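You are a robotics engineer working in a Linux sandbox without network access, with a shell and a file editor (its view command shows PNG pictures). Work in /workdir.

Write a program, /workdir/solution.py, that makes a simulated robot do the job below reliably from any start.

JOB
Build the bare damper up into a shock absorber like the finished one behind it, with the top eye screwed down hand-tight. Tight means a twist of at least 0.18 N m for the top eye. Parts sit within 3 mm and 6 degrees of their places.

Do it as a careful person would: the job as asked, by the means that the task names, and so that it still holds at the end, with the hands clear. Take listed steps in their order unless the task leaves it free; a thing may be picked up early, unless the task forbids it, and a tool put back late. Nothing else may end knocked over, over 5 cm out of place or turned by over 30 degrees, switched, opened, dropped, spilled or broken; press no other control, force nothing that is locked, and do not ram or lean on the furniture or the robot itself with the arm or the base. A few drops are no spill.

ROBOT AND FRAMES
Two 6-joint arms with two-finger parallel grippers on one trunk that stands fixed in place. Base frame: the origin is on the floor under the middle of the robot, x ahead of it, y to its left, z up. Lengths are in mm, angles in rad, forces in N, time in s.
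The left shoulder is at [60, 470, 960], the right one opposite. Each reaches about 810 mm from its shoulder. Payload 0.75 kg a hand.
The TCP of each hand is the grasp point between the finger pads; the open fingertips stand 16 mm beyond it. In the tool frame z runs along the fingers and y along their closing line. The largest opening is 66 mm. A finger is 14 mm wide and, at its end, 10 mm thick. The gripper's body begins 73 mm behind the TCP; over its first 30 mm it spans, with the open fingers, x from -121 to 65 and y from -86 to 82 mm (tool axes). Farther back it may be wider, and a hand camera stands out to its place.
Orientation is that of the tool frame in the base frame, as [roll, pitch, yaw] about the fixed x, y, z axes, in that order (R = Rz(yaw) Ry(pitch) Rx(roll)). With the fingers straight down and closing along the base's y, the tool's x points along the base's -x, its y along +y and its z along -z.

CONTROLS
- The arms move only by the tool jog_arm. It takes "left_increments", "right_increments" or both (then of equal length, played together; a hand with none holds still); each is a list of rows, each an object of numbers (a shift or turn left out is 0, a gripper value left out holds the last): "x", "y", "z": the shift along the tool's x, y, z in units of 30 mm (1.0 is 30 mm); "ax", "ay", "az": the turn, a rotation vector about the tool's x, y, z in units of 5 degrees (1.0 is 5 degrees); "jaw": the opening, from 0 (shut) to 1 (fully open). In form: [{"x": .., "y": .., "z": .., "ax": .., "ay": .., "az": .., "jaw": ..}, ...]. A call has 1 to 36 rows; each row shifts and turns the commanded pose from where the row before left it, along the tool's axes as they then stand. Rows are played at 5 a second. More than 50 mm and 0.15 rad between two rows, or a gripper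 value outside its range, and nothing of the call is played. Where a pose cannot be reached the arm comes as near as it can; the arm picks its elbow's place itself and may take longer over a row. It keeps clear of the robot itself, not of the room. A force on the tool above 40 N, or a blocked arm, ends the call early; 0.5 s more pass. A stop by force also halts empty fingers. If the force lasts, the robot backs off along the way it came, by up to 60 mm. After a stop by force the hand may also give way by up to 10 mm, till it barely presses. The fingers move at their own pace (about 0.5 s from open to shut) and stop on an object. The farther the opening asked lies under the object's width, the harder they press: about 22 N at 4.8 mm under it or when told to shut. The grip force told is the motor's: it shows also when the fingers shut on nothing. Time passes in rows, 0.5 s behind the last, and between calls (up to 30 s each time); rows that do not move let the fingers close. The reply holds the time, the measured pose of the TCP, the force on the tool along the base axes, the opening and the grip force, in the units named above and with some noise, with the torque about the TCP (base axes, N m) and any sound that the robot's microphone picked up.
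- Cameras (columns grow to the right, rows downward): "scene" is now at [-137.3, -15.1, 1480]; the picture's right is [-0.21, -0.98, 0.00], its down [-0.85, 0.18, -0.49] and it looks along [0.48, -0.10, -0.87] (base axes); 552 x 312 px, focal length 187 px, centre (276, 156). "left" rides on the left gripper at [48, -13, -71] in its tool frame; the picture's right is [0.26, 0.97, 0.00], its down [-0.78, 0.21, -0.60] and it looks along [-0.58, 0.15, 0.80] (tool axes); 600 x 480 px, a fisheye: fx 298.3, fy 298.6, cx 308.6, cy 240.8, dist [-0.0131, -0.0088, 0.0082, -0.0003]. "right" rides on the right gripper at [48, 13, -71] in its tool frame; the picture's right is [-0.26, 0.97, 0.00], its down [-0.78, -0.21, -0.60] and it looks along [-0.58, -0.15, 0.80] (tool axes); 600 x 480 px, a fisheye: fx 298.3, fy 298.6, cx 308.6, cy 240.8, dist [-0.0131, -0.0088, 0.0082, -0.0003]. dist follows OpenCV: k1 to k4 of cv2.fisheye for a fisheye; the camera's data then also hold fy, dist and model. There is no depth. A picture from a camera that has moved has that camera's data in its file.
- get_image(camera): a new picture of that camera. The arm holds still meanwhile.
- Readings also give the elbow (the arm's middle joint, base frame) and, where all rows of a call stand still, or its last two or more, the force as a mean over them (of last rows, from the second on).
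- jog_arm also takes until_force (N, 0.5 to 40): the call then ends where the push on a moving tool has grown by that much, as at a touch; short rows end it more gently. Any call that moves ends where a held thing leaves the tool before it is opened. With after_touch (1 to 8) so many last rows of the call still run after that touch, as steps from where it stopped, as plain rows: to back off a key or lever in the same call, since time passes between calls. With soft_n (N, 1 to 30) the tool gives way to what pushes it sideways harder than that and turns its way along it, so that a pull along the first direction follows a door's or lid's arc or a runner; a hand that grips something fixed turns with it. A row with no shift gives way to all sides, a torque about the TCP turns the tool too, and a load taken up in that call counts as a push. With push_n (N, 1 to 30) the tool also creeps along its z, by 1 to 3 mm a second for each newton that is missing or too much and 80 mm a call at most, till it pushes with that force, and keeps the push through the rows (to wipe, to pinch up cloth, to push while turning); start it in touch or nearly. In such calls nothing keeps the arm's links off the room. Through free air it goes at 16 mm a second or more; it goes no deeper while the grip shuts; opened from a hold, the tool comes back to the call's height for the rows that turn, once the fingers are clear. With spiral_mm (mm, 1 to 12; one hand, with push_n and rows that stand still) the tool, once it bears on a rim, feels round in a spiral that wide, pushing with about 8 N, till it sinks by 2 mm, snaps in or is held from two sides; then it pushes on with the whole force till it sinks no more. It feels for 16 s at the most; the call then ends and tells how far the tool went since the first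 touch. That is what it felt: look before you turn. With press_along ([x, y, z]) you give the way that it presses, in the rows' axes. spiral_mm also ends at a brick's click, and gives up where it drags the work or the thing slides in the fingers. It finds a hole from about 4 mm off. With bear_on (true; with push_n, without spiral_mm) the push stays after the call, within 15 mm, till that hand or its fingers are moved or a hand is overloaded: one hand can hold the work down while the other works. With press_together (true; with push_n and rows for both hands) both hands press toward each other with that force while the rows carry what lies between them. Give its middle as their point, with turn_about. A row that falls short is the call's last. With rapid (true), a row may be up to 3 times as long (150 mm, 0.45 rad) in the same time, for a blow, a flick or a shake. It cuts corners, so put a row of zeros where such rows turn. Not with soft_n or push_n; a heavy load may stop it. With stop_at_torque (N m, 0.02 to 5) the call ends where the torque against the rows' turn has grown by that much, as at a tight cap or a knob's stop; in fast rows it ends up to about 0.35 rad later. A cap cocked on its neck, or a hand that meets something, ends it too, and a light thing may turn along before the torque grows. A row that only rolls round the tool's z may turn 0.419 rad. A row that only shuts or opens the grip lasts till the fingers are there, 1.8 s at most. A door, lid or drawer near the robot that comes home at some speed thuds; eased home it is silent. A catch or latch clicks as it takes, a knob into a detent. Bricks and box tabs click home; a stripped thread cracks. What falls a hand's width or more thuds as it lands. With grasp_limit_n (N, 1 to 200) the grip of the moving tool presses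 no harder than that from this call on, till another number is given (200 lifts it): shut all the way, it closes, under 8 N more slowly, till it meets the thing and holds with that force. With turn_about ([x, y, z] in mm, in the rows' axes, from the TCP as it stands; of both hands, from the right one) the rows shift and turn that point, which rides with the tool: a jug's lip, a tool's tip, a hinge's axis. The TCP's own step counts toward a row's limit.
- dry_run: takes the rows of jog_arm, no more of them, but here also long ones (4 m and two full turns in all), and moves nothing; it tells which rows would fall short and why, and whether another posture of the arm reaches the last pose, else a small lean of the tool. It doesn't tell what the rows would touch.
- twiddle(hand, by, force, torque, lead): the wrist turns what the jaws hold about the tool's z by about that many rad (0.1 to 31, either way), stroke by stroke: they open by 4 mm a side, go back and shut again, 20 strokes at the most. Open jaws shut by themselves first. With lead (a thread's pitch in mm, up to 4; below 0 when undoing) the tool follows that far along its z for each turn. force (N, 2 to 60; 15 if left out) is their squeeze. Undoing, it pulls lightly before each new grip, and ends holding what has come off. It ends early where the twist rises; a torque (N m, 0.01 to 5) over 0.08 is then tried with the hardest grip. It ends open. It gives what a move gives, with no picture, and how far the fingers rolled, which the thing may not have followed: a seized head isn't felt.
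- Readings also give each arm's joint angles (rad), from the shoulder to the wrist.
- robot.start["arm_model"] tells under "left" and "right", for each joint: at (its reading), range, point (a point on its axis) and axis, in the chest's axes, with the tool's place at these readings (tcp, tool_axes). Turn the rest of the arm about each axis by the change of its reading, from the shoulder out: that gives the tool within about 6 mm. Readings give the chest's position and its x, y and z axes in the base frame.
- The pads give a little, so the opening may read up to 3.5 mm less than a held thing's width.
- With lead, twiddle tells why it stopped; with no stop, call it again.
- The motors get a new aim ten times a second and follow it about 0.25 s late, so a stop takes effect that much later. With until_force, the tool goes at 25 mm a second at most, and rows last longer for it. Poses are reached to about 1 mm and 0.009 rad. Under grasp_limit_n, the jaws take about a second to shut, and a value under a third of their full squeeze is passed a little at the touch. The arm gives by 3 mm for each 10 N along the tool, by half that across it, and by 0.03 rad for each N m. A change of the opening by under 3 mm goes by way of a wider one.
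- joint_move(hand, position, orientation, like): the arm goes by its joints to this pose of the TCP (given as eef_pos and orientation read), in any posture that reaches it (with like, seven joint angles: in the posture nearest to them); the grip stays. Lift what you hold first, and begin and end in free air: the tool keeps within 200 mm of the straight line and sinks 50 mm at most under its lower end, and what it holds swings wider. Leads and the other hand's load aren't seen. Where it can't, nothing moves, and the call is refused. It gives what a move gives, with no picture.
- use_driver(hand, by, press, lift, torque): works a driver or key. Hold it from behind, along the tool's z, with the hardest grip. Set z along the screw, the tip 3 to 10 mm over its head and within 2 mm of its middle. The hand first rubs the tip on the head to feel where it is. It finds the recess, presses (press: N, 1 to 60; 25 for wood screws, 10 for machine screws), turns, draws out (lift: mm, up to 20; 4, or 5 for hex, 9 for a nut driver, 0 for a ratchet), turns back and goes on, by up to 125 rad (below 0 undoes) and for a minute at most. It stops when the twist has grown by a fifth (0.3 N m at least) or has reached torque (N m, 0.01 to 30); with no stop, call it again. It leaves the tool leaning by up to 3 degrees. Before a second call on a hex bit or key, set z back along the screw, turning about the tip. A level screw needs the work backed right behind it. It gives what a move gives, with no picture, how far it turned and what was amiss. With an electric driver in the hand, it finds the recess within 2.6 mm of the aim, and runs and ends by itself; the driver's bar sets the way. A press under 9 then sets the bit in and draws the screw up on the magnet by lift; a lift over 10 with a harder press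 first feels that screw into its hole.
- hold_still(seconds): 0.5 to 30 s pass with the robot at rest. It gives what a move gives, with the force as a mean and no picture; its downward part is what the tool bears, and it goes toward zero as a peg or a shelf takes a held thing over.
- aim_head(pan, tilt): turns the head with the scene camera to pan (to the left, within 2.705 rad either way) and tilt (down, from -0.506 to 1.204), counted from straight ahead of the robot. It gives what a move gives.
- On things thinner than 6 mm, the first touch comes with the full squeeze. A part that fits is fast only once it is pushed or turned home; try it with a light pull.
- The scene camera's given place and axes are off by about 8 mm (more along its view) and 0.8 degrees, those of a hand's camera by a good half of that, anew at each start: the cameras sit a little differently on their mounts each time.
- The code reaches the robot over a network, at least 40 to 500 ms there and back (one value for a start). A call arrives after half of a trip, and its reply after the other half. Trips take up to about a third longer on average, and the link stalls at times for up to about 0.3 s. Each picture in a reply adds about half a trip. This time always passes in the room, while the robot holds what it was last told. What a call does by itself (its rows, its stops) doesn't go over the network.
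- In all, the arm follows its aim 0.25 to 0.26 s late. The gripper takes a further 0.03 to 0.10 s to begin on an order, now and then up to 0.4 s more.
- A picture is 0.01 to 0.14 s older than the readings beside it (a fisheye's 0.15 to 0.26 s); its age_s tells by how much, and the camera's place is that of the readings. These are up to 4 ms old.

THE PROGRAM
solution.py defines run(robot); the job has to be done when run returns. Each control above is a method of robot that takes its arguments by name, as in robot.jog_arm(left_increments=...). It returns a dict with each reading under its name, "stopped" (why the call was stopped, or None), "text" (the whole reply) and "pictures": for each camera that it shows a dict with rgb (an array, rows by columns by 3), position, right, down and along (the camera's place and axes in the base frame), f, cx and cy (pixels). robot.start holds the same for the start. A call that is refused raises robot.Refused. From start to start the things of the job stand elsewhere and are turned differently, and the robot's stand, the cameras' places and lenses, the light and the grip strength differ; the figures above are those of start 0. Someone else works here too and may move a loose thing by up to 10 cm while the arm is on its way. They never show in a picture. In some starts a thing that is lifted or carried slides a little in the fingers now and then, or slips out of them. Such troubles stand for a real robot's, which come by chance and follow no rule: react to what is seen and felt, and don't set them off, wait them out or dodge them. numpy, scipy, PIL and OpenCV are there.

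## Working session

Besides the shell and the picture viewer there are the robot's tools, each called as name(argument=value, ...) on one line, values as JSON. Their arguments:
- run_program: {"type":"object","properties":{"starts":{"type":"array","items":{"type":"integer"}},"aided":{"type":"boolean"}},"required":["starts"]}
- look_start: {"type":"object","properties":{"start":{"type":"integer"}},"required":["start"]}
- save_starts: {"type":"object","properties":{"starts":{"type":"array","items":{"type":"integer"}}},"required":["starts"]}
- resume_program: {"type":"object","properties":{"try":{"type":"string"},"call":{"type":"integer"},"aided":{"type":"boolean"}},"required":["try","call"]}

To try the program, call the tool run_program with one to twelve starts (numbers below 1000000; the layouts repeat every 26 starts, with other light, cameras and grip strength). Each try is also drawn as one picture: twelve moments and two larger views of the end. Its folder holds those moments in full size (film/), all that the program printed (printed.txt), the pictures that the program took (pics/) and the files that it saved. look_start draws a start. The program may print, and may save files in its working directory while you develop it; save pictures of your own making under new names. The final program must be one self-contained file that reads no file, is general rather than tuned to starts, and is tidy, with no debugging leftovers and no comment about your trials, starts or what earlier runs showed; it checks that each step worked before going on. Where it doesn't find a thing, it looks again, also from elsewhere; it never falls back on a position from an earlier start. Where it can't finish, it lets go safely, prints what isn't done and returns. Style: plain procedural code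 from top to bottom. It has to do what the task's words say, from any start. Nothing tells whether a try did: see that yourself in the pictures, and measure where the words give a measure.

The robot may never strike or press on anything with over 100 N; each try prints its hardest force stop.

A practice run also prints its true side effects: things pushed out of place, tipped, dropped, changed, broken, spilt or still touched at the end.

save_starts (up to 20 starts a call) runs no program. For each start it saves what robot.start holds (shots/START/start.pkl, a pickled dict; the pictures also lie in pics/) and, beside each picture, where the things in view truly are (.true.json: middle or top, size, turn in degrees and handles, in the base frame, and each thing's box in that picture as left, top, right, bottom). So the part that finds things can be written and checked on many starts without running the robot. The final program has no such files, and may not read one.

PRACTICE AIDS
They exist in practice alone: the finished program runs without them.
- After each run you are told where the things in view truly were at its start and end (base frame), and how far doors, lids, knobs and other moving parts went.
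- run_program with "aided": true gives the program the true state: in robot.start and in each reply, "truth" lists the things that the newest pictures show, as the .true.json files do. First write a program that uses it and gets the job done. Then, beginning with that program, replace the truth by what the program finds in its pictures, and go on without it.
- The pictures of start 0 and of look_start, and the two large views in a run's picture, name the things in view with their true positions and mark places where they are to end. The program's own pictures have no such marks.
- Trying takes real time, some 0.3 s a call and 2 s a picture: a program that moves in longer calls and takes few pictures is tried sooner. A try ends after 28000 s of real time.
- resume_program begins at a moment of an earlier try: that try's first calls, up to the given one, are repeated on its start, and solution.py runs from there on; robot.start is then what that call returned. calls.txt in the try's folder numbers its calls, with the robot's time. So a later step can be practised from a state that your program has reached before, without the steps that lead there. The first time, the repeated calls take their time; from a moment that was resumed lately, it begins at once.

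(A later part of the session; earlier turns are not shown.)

View /workdir/dev/sheet_c.png

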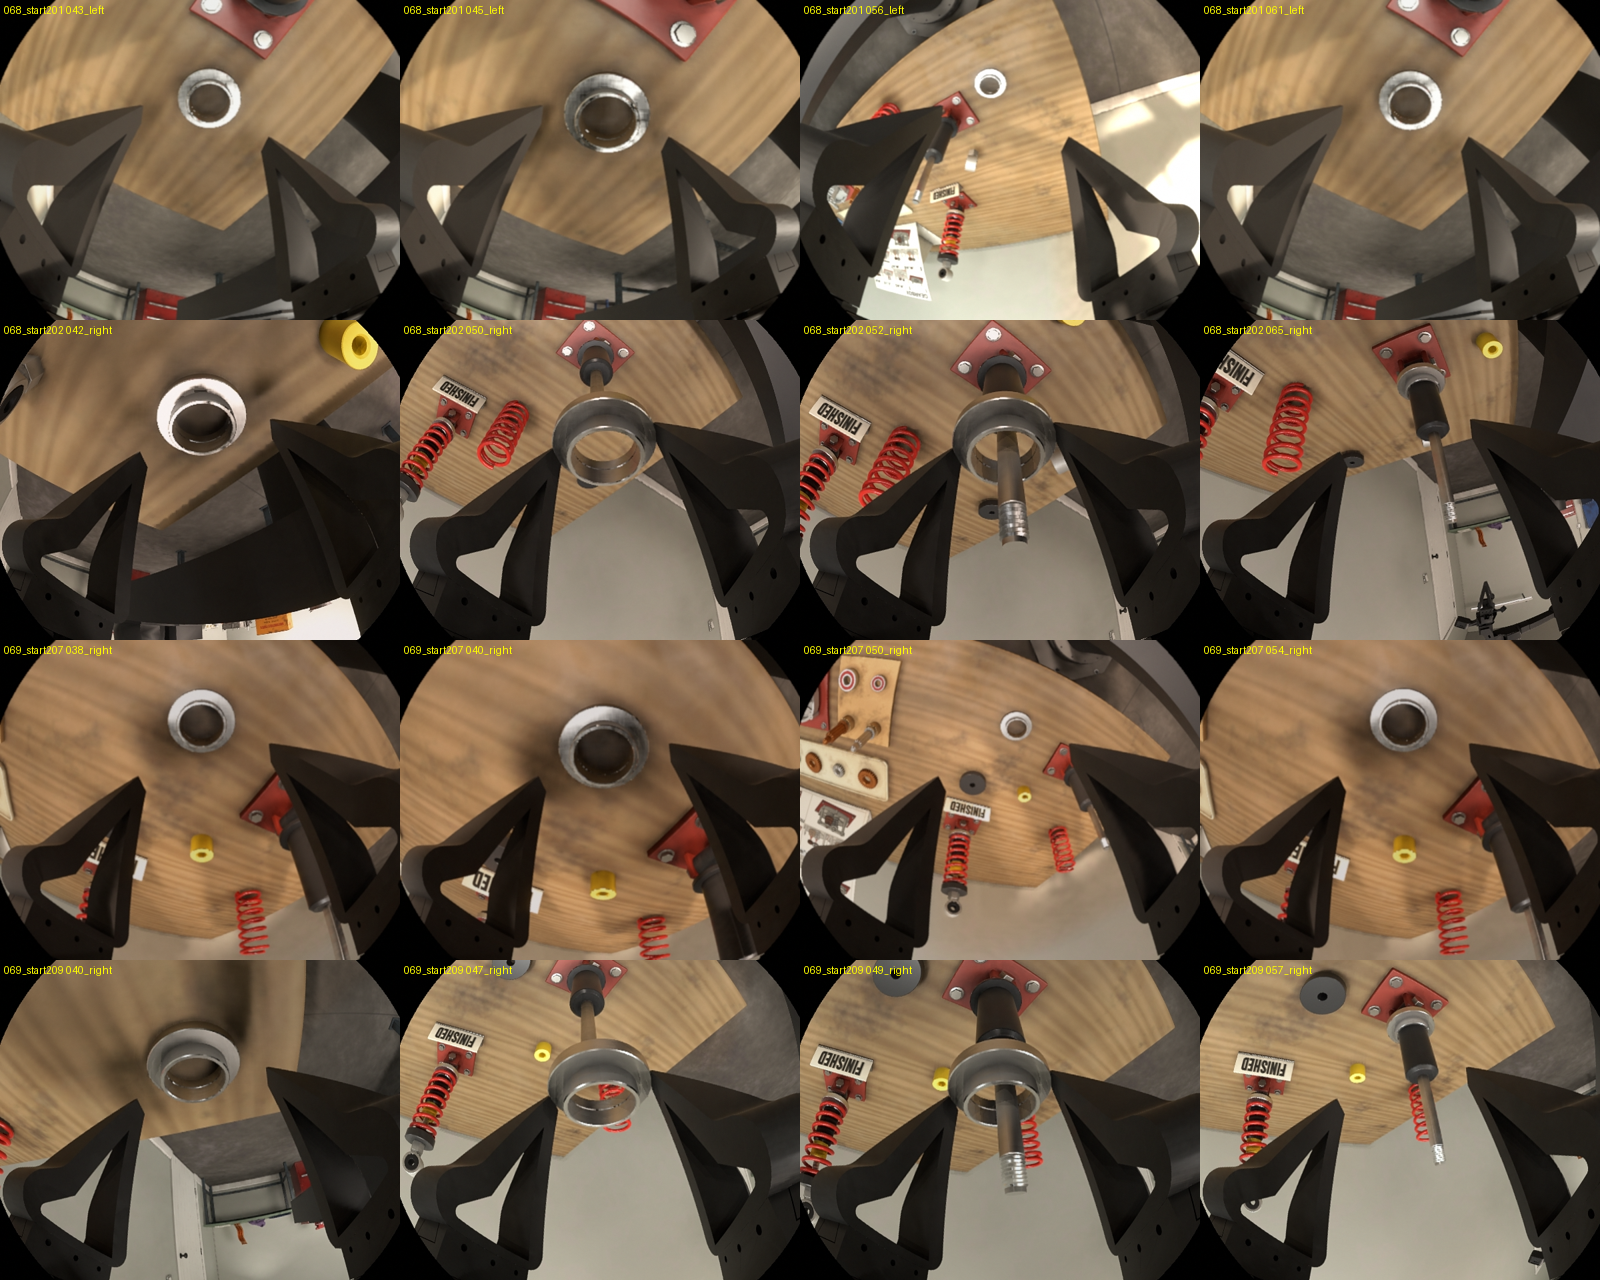

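```bash
cd /workdir; sed -n 1,130p solution.py
```

```text
"""Build the bare damper up into a shock absorber: collar, bump stop, spring, cap and top eye.

Lengths are in mm and angles in rad. Poses are 4 x 4 matrices. The damper is fixed to the table, so it
serves as the landmark against which the joint errors of both arms are measured from their pictures.
"""
from types import SimpleNamespace

import cv2
import numpy as np
from scipy.spatial.transform import Rotation

X, Y, Z = np.eye(3)
TABLE = 730.0
WORK_MIDDLE = np.array([340, 0, TABLE])  # the middle of what the arms reach
DECK_EDGE, DECK_TOP = 172, 834  # the robot's own deck
SIDE = {"right": 1, "left": -1}

now = SimpleNamespace()  # what the program knows at the moment; run() fills it


class Unfinished(Exception):
    """A step did not work; the text tells what is amiss."""


class Lost(Unfinished):
    """The held part is no longer between the fingers."""

    def __init__(self, name, hand):
        super().__init__(f"the {name} has left the fingers")
        self.name, self.hand = name, hand


class Blocked(Unfinished):
    """The hand has not got where it was sent."""

    def __init__(self, hand):
        super().__init__(f"the {hand} hand is held up on its way")
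        self.hand = hand


# ---------------------------------------------------------------- poses

def turn(vector):
    return cv2.Rodrigues(np.array(vector, float))[0]


def pose(place=(0, 0, 0), axes=np.eye(3)):
    result = np.eye(4)
    result[:3, :3], result[:3, 3] = axes, place
    return result


def inverse(frame):
    return pose(-frame[:3, :3].T @ frame[:3, 3], frame[:3, :3].T)


def carry(frame, points):
    return points @ frame[:3, :3].T + frame[:3, 3]


def nudge(twist):
    """The pose made of a shift and a rotation vector."""
    return pose(twist[:3], turn(twist[3:]))


def twist_of(frame):
    return np.r_[frame[:3, 3], Rotation.from_matrix(frame[:3, :3]).as_rotvec()]


def raised(frame, height):
    return pose(height * Z) @ frame


def leaning(tilt, heading):
    """Tool axes with the fingers down, their tips swung out by tilt toward heading."""
    return turn(heading * Z) @ turn((np.pi - tilt) * Y)


def bearing(vector):
    return np.arctan2(vector[1], vector[0])


def wrapped(angle):
    return (angle + np.pi) % (2 * np.pi) - np.pi


def unit(vectors):
    return vectors / np.maximum(np.linalg.norm(vectors, axis=-1, keepdims=True), 1e-9)


def box_points(xs, ys, zs):
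    ticks = [np.linspace(low, high, int(abs(high - low) / 13) + 2) for low, high in (xs, ys, zs)]
    return np.stack(np.meshgrid(*ticks), -1).reshape(-1, 3)


# ---------------------------------------------------------------- the arms

UPPER_ARM, ELBOW_SET, FOREARM, WRIST_TO_TCP = 300.0, 60.0, 300.0, 200.0
LINKS = np.array([0 * Z, UPPER_ARM * Z + ELBOW_SET * X, FOREARM * Z, 0 * Z, 0 * Z, WRIST_TO_TCP * Z])
JOINT_AXES = (Z, Y, Y, Z, Y, Z)
JOINT_LOW = np.array([-2.9, -1.7, 0.3, -2.0, 0.25, -3.0])
JOINT_HIGH = np.array([2.9, 1.215, 2.9, 2.0, 2.15, 3.0])
# How far an arm may be off: six joint zeros, the shoulder's shift and lean, the tool's shift and lean.
ARM_DOUBT = np.array([0.05] * 6 + [30, 30, 6, 0.008, 0.008] + [1, 1, 1, 0.005, 0.005])


def shoulder(hand):
    return np.array([60.0, -470.0 * SIDE[hand], 960.0])


def read_joints(hand):
    side = SIDE[hand]
    return np.array(now.reading[hand + "_joint angles"])[[0, 1, 3, 4, 5, 6]] * [side, 1, 1, side, 1, side]


def chain(joints):
    """The poses of all links of a faultless arm, from its shoulder."""
    frames = [np.eye(4)]
    for angle, axis, link in zip(joints, JOINT_AXES, LINKS):
        axes = turn(angle * axis)
        frames.append(frames[-1] @ pose(axes @ link, axes))
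    return frames


def arm_ends(hand, errors):
    return (pose(shoulder(hand) + errors[6:9], turn([*errors[9:11], 0])),
            pose(errors[11:14], turn([*errors[14:16], 0])))


def tool_pose(hand, joints=None, errors=None):
```

```bash
cd /workdir; sed -n 1225,1718p solution.py
```

```text
    if now.held.name in DISCS:
        return now.held.taken
    return now.held.pose @ pose(axes=turn(-twist_of(inverse(now.held.taken) @ now.held.pose)[5] * Z))


def put_down(rest, frames):
    """Set the held part on the table with this rest in the handiest of these frames, or else as it was taken."""
    name, hand = now.held.name, now.held.hand
    cost, tool = setting_pose(hand, name, setting_grip(), rest, frames)
    if cost >= IMPOSSIBLE:
        rest = now.rest[name]
        cost, tool = setting_pose(hand, name, setting_grip(), rest, frames + free_frames())
    if cost >= IMPOSSIBLE:
        raise Unfinished(f"there is no room to put the {name} down")
    frame = tool @ setting_grip() @ inverse(rest)
    travel(hand, raised(tool, 35))
    if name not in DISCS:
        look_at_held(hand)
        corrected = frame @ rest @ inverse(setting_grip())
        if awkwardness(hand, corrected, 35, grip_gap(name), pillars()) < IMPOSSIBLE:
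            tool = corrected
    glide(hand, raised(tool, 8))
    glide(hand, raised(tool, -2), 3, free=False)
    miss = (tool_pose(hand) - tool)[:3, 3]
    if np.hypot(*miss[:2]) > 20 or miss[2] > 40:  # a part that has slid in the fingers meets the table early
        raise Blocked(hand)
    now.held, now.loose[name], now.rest[name] = None, frame, rest
    set_fingers(hand, grip_gap(name))


def stand_up(name):
    """Stand up a fallen part; where that is awkward, first lay it in a handier direction. False if no hand can."""
    raising = lying_grips(name, (0.55, 0.65, 0.8))
    turning = lying_grips(name, (-0.7, -0.35, 0, 0.35, 0.7), (-0.6, 0, 0.6) if name == "top eye" else (0,))
    for reluctance in (6, 40):
        frame, rest = now.loose[name], now.rest[name]
        spots = all_round(frame[:3, 3]) + all_round(now.stood.get(name, frame[:3, 3]))
        direct, *later = moving_plans(name, [frame] + spots, raising, STANDING, spots)
        least = min(plan.cost for plan in later)
        handy = [spot for spot, plan in zip(spots, later) if plan.cost <= least + 2]
        detour = moving_plans(name, [frame], turning, rest, handy)[0]
        if min(direct.cost, detour.cost + least) >= IMPOSSIBLE:
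            return False
        plan, goal = direct, (STANDING, spots)
        if direct.cost > detour.cost + least + reluctance:
            plan, goal = detour, (rest, handy)
        if not pick(plan.hand, name, plan.tool):
            break
        put_down(*goal)
        if plan is direct:
            break
    return True


def free_frames(without=None):
    """Frames in all headings at the freest places of the table near the damper."""
    places = carry(now.damper, np.array([(x, y, 0) for x in (-40, 50, 140) for y in (-180, -115, -50, 50, 115, 170)]))
    rooms = np.array([room_at(place, without) for place in places])
    return [frame for place in places[rooms >= min(np.sort(rooms)[-3], 65)] for frame in all_round(place)[::3]]


def tip_over(name):
    """Right a fallen disc. False if no hand can.

    Near the table the hand cannot turn it all the way, so it is turned past its balance and let go as low as may be.
    """
    frame, frames = now.loose[name], free_frames(name)
    starts = all_round(frame[:3, 3]) if now.rest[name] is UPSIDE_DOWN else [frame]
    grips = lying_grips(name, (0, 0.35, 0.6, 0.7, 0.78, 0.88))
    for height in (30, 44, 54):
        plan = cheapest(moving_plans(name, starts, grips, tipped(1.1, 9, height), frames))
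        if plan.cost < IMPOSSIBLE:
            now.loose[name] = plan.start
            if pick(plan.hand, name, plan.tool):
                put_down(tipped(1.1, 9, height), frames)
                forget(name)
            return True
    return False


def shift_aside(name):
    """Move a part, as it stands or lies, to a free place near the damper. False if no hand can.

    One that stands at the very end of the reach is taken with the fingertips, a little short of its middle;
    a spring that has rolled against something is taken nearer to one end.
    """
    frames, rest = free_frames(), now.rest[name]
    headings = CLOCK[::3] if name == "top eye" else ALL_ROUND[::2]
    ways = [[holding_pose(name, np.zeros(3), tilt, heading) for tilt in (0, 0.4, 0.7, 0.82) for heading in headings],
            [holding_pose(name, turn(heading * Z) @ X * -11, 0.82, heading) for heading in ALL_ROUND]]
    if lies(rest):
        ways = [lying_grips(name, (-0.7, -0.35, 0, 0.35, 0.7), CLOCK[:6] if rest is UPSIDE_DOWN else (0,), (-off, off))
                for off in ((0, 20, 40) if name == "spring" else (0,))]
    for grips in ways:
        plan = moving_plans(name, [now.loose[name]], grips, rest, frames)[0]
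        if plan.cost < IMPOSSIBLE:
            if pick(plan.hand, name, plan.tool):
                put_down(rest, frames)
            return True
    return False


def take(name):
    """Find a part and grip it upright, making room for that where needed. Gives the hand and the grip's tilt."""
    for _ in range(10):
        for other in 2 * list(PARTS):
            if other not in now.loose and other not in now.fitted:
                find_again(other)
        if name not in now.loose:
            continue
        apart = {other: np.linalg.norm((frame - now.loose[name])[:3, 3]) for other, frame in now.loose.items()}
        nearest = [other for other in sorted(apart, key=apart.get) if apart[other] < 190]
        if lies(now.rest[name]):
            possible = tip_over(name) if name in DISCS else stand_up(name)
        else:
            plan = fitting_plan(name)
            possible = plan.cost < IMPOSSIBLE
            if possible and pick(plan.hand, name, plan.tool):
                return plan.hand, plan.tilt
        if not possible and not any(shift_aside(other) for other in nearest[:2]):
            raise Unfinished(f"no hand gets at the {name}")
    raise Unfinished(f"the fingers do not get hold of the {name}")


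def look_at_held(hand):
    """Measure how the part lies in the fingers; it may swing about their closing line or slide. Gives the view."""
    name, before = now.held.name, now.held.pose
    view = look(hand)
    tool, pad = view["pose"] @ inverse(now.mount[hand]), pose(PARTS[name].pad)
    pivot, to_part = (inverse(before) @ pad)[:3, 3], before[:3, :3].T
    spread = [np.r_[to_part @ shift, 0, 0, 0] for shift in np.diag([3, 0.7, 3])]
    spread += [np.r_[np.cross(pivot, to_part @ swing), to_part @ swing] for swing in np.diag([0.015, 0.06, 0.015])]
    spread += [np.r_[0, 0, 0, 0, 0, 0.15 if name == "spring" else 0.02]]
    best_merit = 0.3
    for swing, slide in ((0, 0), (0.2, 0), (-0.2, 0), (0, 12), (0, 24)):
        guess = raised(tool @ pad @ pose(axes=turn(swing * Y)) @ inverse(pad) @ before, -slide)
        found, score, _ = fit([view], SHAPES[name], guess, np.array(spread).T, (10, 7, 5, 3, 2, 1.5, 1, 0.8))
        merit = score - 0.5 * np.linalg.norm(twist_of(inverse(tool @ before) @ found)[3:5]) - 0.002 * slide
        if merit > best_merit:
            best_merit, now.held.pose = merit, inverse(tool) @ found
    view["screens"] = placed(tool @ now.held.pose, post(PARTS[name].radius + 1, 0, PARTS[name].height, "core"))
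    return view


# ---------------------------------------------------------------- putting a part on

def foot_height(hand):
    return held_frame(hand)[2, 3] - TABLE


def off_axis(hand):
    return np.linalg.norm(held_frame(hand)[:2, 3] - now.damper[:2, 3])


def over_rod(hand, height, ahead=0.0):
    """The tool pose that has the held part upright on the damper's axis, its foot at this height.

    ahead shifts the part away from the wrist.
    """
    axes = held_frame(hand)[:3, :3]
    foot = now.damper[:3, 3] + height * Z + ahead * unit(np.cross(tool_pose(hand)[:3, 1], Z))
    return leaned(hand, pose(foot, turn(np.cross(axes[:, 2], Z)) @ axes) @ inverse(now.held.pose), foot)


def lowest_foot(hand):
    """How far down the held part can be carried before it is seated or the rod would meet the gripper."""
    rod = pillars()[3:4]
    heights = np.arange(PARTS[now.held.name].seat, ROD_TIP, 2)
    return next(height for height in heights if clearance(carry(over_rod(hand, height), HAND_BULK), rod) > 5)


def aim(hand, height, ahead=0.0):
    """Bring the held part's foot down to this height over the damper, again if need be, till it is well met."""
    allowance = np.zeros(3)
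    for tolerance, gain in ((1.0, 0.3), (1.3, 0.7), (1.6, 0.7), (2, 0)):
        glide(hand, pose(allowance) @ over_rod(hand, height + 10, ahead))
        target = over_rod(hand, height, ahead)
        glide(hand, pose(allowance) @ target)
        miss = (held_frame(hand) - target @ now.held.pose)[:3, 3] * [1, 1, 0]
        if abs(miss @ target[:3, 1]) < tolerance and np.linalg.norm(miss) < tolerance + 0.8:
            return
        allowance -= gain * miss


def wiggle_down(hand, height, ahead=0.0, swings=(0.016, 0.016)):
    """Sink slowly till the held part's foot would be at this height, while the wrist swings it round a little."""
    start = now.command[hand]
    way = joints_for(hand, over_rod(hand, height, ahead)) - read_joints(hand)
    shares = np.linspace(0, 1, 35)[1:, None]
    phases, fading = np.arange(len(shares)) * np.pi / 3, np.minimum(np.minimum(shares, 1 - shares) * 8, 1)
    postures = start + shares * way
    postures[:, 3:5] += fading * swings * np.column_stack([np.cos(phases), np.sin(phases)])
    follow(hand, list(postures), 25)


def well_held():
    """Whether the part still lies in the fingers much as it was taken."""
    shift = twist_of(inverse(now.held.taken) @ now.held.pose)
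    pad = np.array(PARTS[now.held.name].pad)
    grip = carry(inverse(now.held.pose), pad) - carry(inverse(now.held.taken), pad)
    return np.linalg.norm(shift[3:5]) < 0.17 and np.linalg.norm(grip) < 7


def enter(hand, name):
    """Work the held part over the edge that it has to pass. True if it went in."""
    part = PARTS[name]
    if name == "top eye":
        aim(hand, part.gate + 3, -1.5)
        wiggle_down(hand, part.gate - 3, -1.5, (0.01, 0.004))
        if foot_height(hand) > part.gate - 2:
            wiggle_down(hand, part.gate - 5, 1.5, (0.014, 0.006))
    else:
        aim(hand, part.gate + 3)
    for _ in range(2):
        wiggle_down(hand, part.gate - 10)
        look_at_held(hand)
        if off_axis(hand) > 3.5 or held_frame(hand)[2, 2] < np.cos(0.16):
            return False
        if foot_height(hand) < part.gate - 6:
            break
    return foot_height(hand) < part.gate - 4.5


def carry_down(hand):
    """Lower the held part along the damper's axis, a stretch at a time, and feel for the way where it sticks."""
    goal, allowance = lowest_foot(hand), np.zeros(3)
    while foot_height(hand) > goal + 4:
        before = foot_height(hand)
        aimed = max(before - 22, goal - 2)
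        glide(hand, pose(allowance) @ over_rod(hand, aimed), 4, free=False)
        allowance -= 0.4 * (held_frame(hand) - now.damper)[:3, 3] * [1, 1, 0]
        if foot_height(hand) > aimed + 6:
            wiggle_down(hand, max(aimed, foot_height(hand) - 8))
            look_at_held(hand)
            if foot_height(hand) > max(before - 3, goal + 4):
                return False
    return True


def draw_off(hand):
    """Lift the held part till it is over the edge that it has to pass."""
    glide(hand, raised(tool_pose(hand), PARTS[now.held.name].gate + 18 - foot_height(hand)), free=False)
    if now.adrift[hand]:
        anchor(hand)


def put_on(hand, name, tilt):
    """Thread the held part onto the damper and carry it down as far as the hand can. True if that worked."""
    travel(hand, hover_pose(hand, name, tilt)[1])
    sight_damper(look_at_held(hand))
    for _ in range(4):
        if not well_held():
            break
        if name == "collar":
            glide(hand, over_rod(hand, PARTS[name].gate + 19), 8)
            sight_damper(look_at_held(hand))
        if (name == "spring" or enter(hand, name)) and carry_down(hand):
            return True
        draw_off(hand)
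        sight_damper(look_at_held(hand))
    return False


def put_back():
    """Stand the held part where it last stood on the table, if the grip allows."""
    hand = now.held.hand
    if off_axis(hand) < 15:
        glide(hand, raised(tool_pose(hand), max(ROD_TIP + 18 - foot_height(hand), 0)), free=False)
    put_down(STANDING, all_round(now.stood[now.held.name]))


def let_go(hand):
    """Open the fingers and lift them clear of the rod."""
    name, now.held = now.held.name, None
    set_fingers(hand, grip_gap(name))
    tool = tool_pose(hand)
    glide(hand, raised(tool, max(TABLE + ROD_TIP + 45 - tool[2, 3], 45)), 12, free=False)


def seated(name, frame, height):
    """Whether a part's pose, counted from the damper's, is upright on its axis at this height.

    A picture may show the whole stack a little high or low, so the height may also count from the part below.
    """
    below = [seen[2, 3] - PARTS[other].seat for other, seen in now.fitted.items() if other != name][-1:]
    miss = min(abs(frame[2, 3] - height - offset) for offset in [0.7] + below)
    return miss < 3.3 and np.hypot(*frame[:2, 3]) < 3.5 and frame[2, 2] > np.cos(0.08)


def find_on_damper(hand, name, height):
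    """Look at the damper from the side for a part that should be at this height.

    Gives its pose counted from the damper's, or None if it is not on it.
    """
    part, best, best_score = PARTS[name], None, 0.45
    upright = [now.damper @ pose(height * Z, turn(heading * Z)) for heading in HEADINGS.get(name, (0,))]
    higher = [raised(frame, rise) for frame in upright for rise in np.arange(9, part.gate - height + 6, 9)]
    for swing in (0, 0.7, -0.7):
        now.fitted[name] = pose(height * Z)
        travel(hand, viewpoint(hand, now.damper[:3, 3] + (height / 2 + 50) * Z, 0.85, 200, swing), 66)
        del now.fitted[name]
        view = look(hand)
        view["screens"] = placed(upright[0], post(part.radius + 1, 0, part.height, "core"))
        sight_damper(view)
        view["screens"] = placed(now.damper, DAMPER)
        for guesses, tilt, handicap in ((upright, 0.02, 0), (higher, 0.1, 0.03)):
            found, score, _ = best_fit([view], SHAPES[name], guesses, np.diag([1, 1, 4, tilt, tilt, 0.25]))
            if score - handicap > best_score:
                best, best_score = inverse(now.damper) @ found, score - handicap
        if best_score > 0.52 and seated(name, best, height):
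            break
    return best


def heed_bump(hand):
    """Note where the hand was held up. If it is empty, take none of the parts on the table for granted."""
    now.bumps.append(tool_pose(hand))
    for name, frame in list(now.loose.items()):
        if frame[2, 3] < TABLE + 20 and not now.held:
            forget(name)


def install(name):
    """Bring a part to its place on the damper, and see that it is there."""
    for _ in range(8):
        try:
            if now.held:
                put_back()
            hand, tilt = take(name)
            if not put_on(hand, name, tilt):
                continue
            now.last_seen[name] = held_frame(hand)[:3, 3]
            let_go(hand)
        except Blocked as bump:
            print(f"Looking again, as {bump}.")
            heed_bump(bump.hand)
            continue
        except Lost as loss:
            print(f"Looking again, as {loss}.")
            hand = loss.hand
            if loss.name != name or np.linalg.norm(now.last_seen[name][:2] - now.damper[:2, 3]) > 25:
                continue
        frame = find_on_damper(hand, name, PARTS[name].seat)
        if frame is not None and seated(name, frame, PARTS[name].seat):
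            now.fitted[name] = frame
            return
        if frame is not None:
            now.loose[name], now.rest[name] = now.damper @ frame, STANDING
    raise Unfinished(f"the {name} does not go onto the damper")


# ---------------------------------------------------------------- screwing the top eye down

EYE_HOME = PARTS["cap"].seat + PARTS["cap"].height
TIGHT = 0.42  # N m beyond the wrist's own friction: well over the 0.18 asked, as the reading is rough
STROKE_END = 1.6  # the wrist's angle where a stroke ends


def around_eye(hand, heading, rise=0):
    """The tool pose with the fingers upright on either side of the top eye's ring."""
    foot = now.damper[:3, 3] + (EYE_HOME + 3 + rise) * Z
    return leaned(hand, holding_pose("top eye", foot, 0, heading), foot + 32 * Z)


def roll(hand, angle, step, sink=0, **options):
    """Turn the wrist alone, while the hand sinks a little. True if it went all the way."""
    start = now.command[hand]
    lower = start + joints_for(hand, raised(tool_pose(hand), -sink)) - read_joints(hand)
    postures = np.linspace(lower, lower + [0, 0, 0, 0, 0, angle], int(abs(angle) / step) + 2)
    frames = [chain(joints)[-1] for joints in (start, *postures[1:])]
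    now.command[hand] = postures[-1]
    rows = [row(twist_of(inverse(first) @ second)) for first, second in zip(frames, frames[1:])]
    return jog(hand, rows + [row()] * 3, **options)


def twist_felt(hand):
    """The torque against the wrist's turning clockwise, its own friction included."""
    return -np.array(now.reading[hand + "_torque"]) @ chain(read_joints(hand))[-1][:3, 2]


def tighten(hand, friction):
    """Turn on by small steps. True once the twist is that of a tight eye."""
    for step in range(16):
        roll(hand, 0.05, 0.06)
        twist = twist_felt(hand) - friction
        if twist > TIGHT:
            print(f"The top eye stands a twist of {twist:.2f} N m.")
            return True
        if step > 3 and twist < 0.1:
            break
    return False


def grip_eye(hand):
    """Lower the open fingers round the top eye and shut them on its flat sides. True if they hold it so."""
    for _ in range(3):
        if now.adrift[hand]:
            glide(hand, raised(tool_pose(hand), 12), free=False)
            anchor(hand)
        heading = bearing(-tool_pose(hand)[:, 0])
        miss = tool_pose(hand)[:3, 3] - around_eye(hand, heading)[:3, 3]
        if np.hypot(*miss[:2]) > 2.5 or abs(miss[2]) > 5:
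            glide(hand, around_eye(hand, heading, 10))
            glide(hand, around_eye(hand, heading), 3)
        set_fingers(hand, 0)
        width = opening(hand)
        if 16 < width < 25:
            return True
        set_fingers(hand, 56)
        if width < 16:
            break
        roll(hand, -np.sign(read_joints(hand)[5]) * np.pi / 2, 0.4)
    return False


def turn_eye(hand, way, strokes):
    """Turn the top eye by half turns, down (way 1) or up (way -1), and lift the hand off it.

    Gives the number of strokes after which it was tight, or 0.
    """
    eye = now.damper @ now.fitted["top eye"]
    heading = min(bearing(eye[:, 0]) + np.array([0, np.pi]),
                  key=lambda heading: abs(joints_for(hand, around_eye(hand, heading))[5] + way))
    travel(hand, around_eye(hand, heading, 35), 56)
    roll(hand, -0.1, 0.2)
    roll(hand, 0.1, 0.06)
    friction, tight_after = max(twist_felt(hand), 0.08), 0
    for stroke in range(1, strokes + 1):
        if not grip_eye(hand):
            break
        angle = way * STROKE_END - read_joints(hand)[5]
        if way > 0:
            ran = roll(hand, angle, 0.15, sink=2 if stroke == 1 else 0.6, stop_at_torque=0.22)
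            if (not ran or twist_felt(hand) - friction > 0.2) and tighten(hand, friction):
                tight_after = stroke
        else:
            roll(hand, angle, 0.15, sink=-0.6)
        set_fingers(hand, 56)
        if tight_after:
            break
        if way * read_joints(hand)[5] > 0.3:
            roll(hand, -way * np.pi, 0.4)
    glide(hand, raised(tool_pose(hand), 45), 12, free=False)
    return tight_after


def screw_down():
    """Screw the top eye down till it is tight, and see that it then sits on the cap."""
    hand = min(SIDE, key=lambda hand: np.linalg.norm(now.damper[:3, 3] - shoulder(hand) - now.errors[hand][6:9]))
    for _ in range(3):
        strokes = turn_eye(hand, 1, 16)
        frame = find_on_damper(hand, "top eye", EYE_HOME)
        if frame is None:
            install("top eye")
            continue
        now.fitted["top eye"] = frame
        if strokes and seated("top eye", frame, EYE_HOME):
            return
        if strokes:
            print("The top eye is stuck before it is down; it is undone and started anew.")
            turn_eye(hand, -1, strokes + 1)
    raise Unfinished("the top eye does not get tight on the cap")


# ---------------------------------------------------------------- the job

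def clear_hands():
    """Put down what is still held, and take both hands away from the work."""
    for _ in range(3):
        try:
            if now.held:
                put_back()
        except (Unfinished, now.robot.Refused) as trouble:
            print("The part in the hand was not put back:", trouble)
            if now.held:
                heed_bump(now.held.hand)
    for hand in SIDE:
        if now.damper is not None and not now.held:
            park(hand)


def run(robot):
    begin(robot)
    to_do = [f"fit the {name}" for name in PARTS] + ["screw the top eye down"]
    try:
        survey()
        for name in PARTS:
            install(name)
            to_do.pop(0)
        screw_down()
        print("The shock absorber is built and its top eye is tight.")
    except (Unfinished, robot.Refused) as trouble:
        print(f"Stopped, as {trouble}. Not done: {', '.join(to_do)}.")
    clear_hands()
```

```bash
cd /workdir; grep -nEi "DBG|debug|truth|open\(|pickle|\.save|imwrite|imread|trial|earlier run|start [0-9]|TODO|sleep" solution.py; python3 -m pyflakes solution.py 2>&1 | head; grep -n "^import\|^from" solution.py
```

```text
python3.13: No module named pyflakes
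6:from types import SimpleNamespace
8:import cv2
9:import numpy as np
10:from scipy.spatial.transform import Rotation
```

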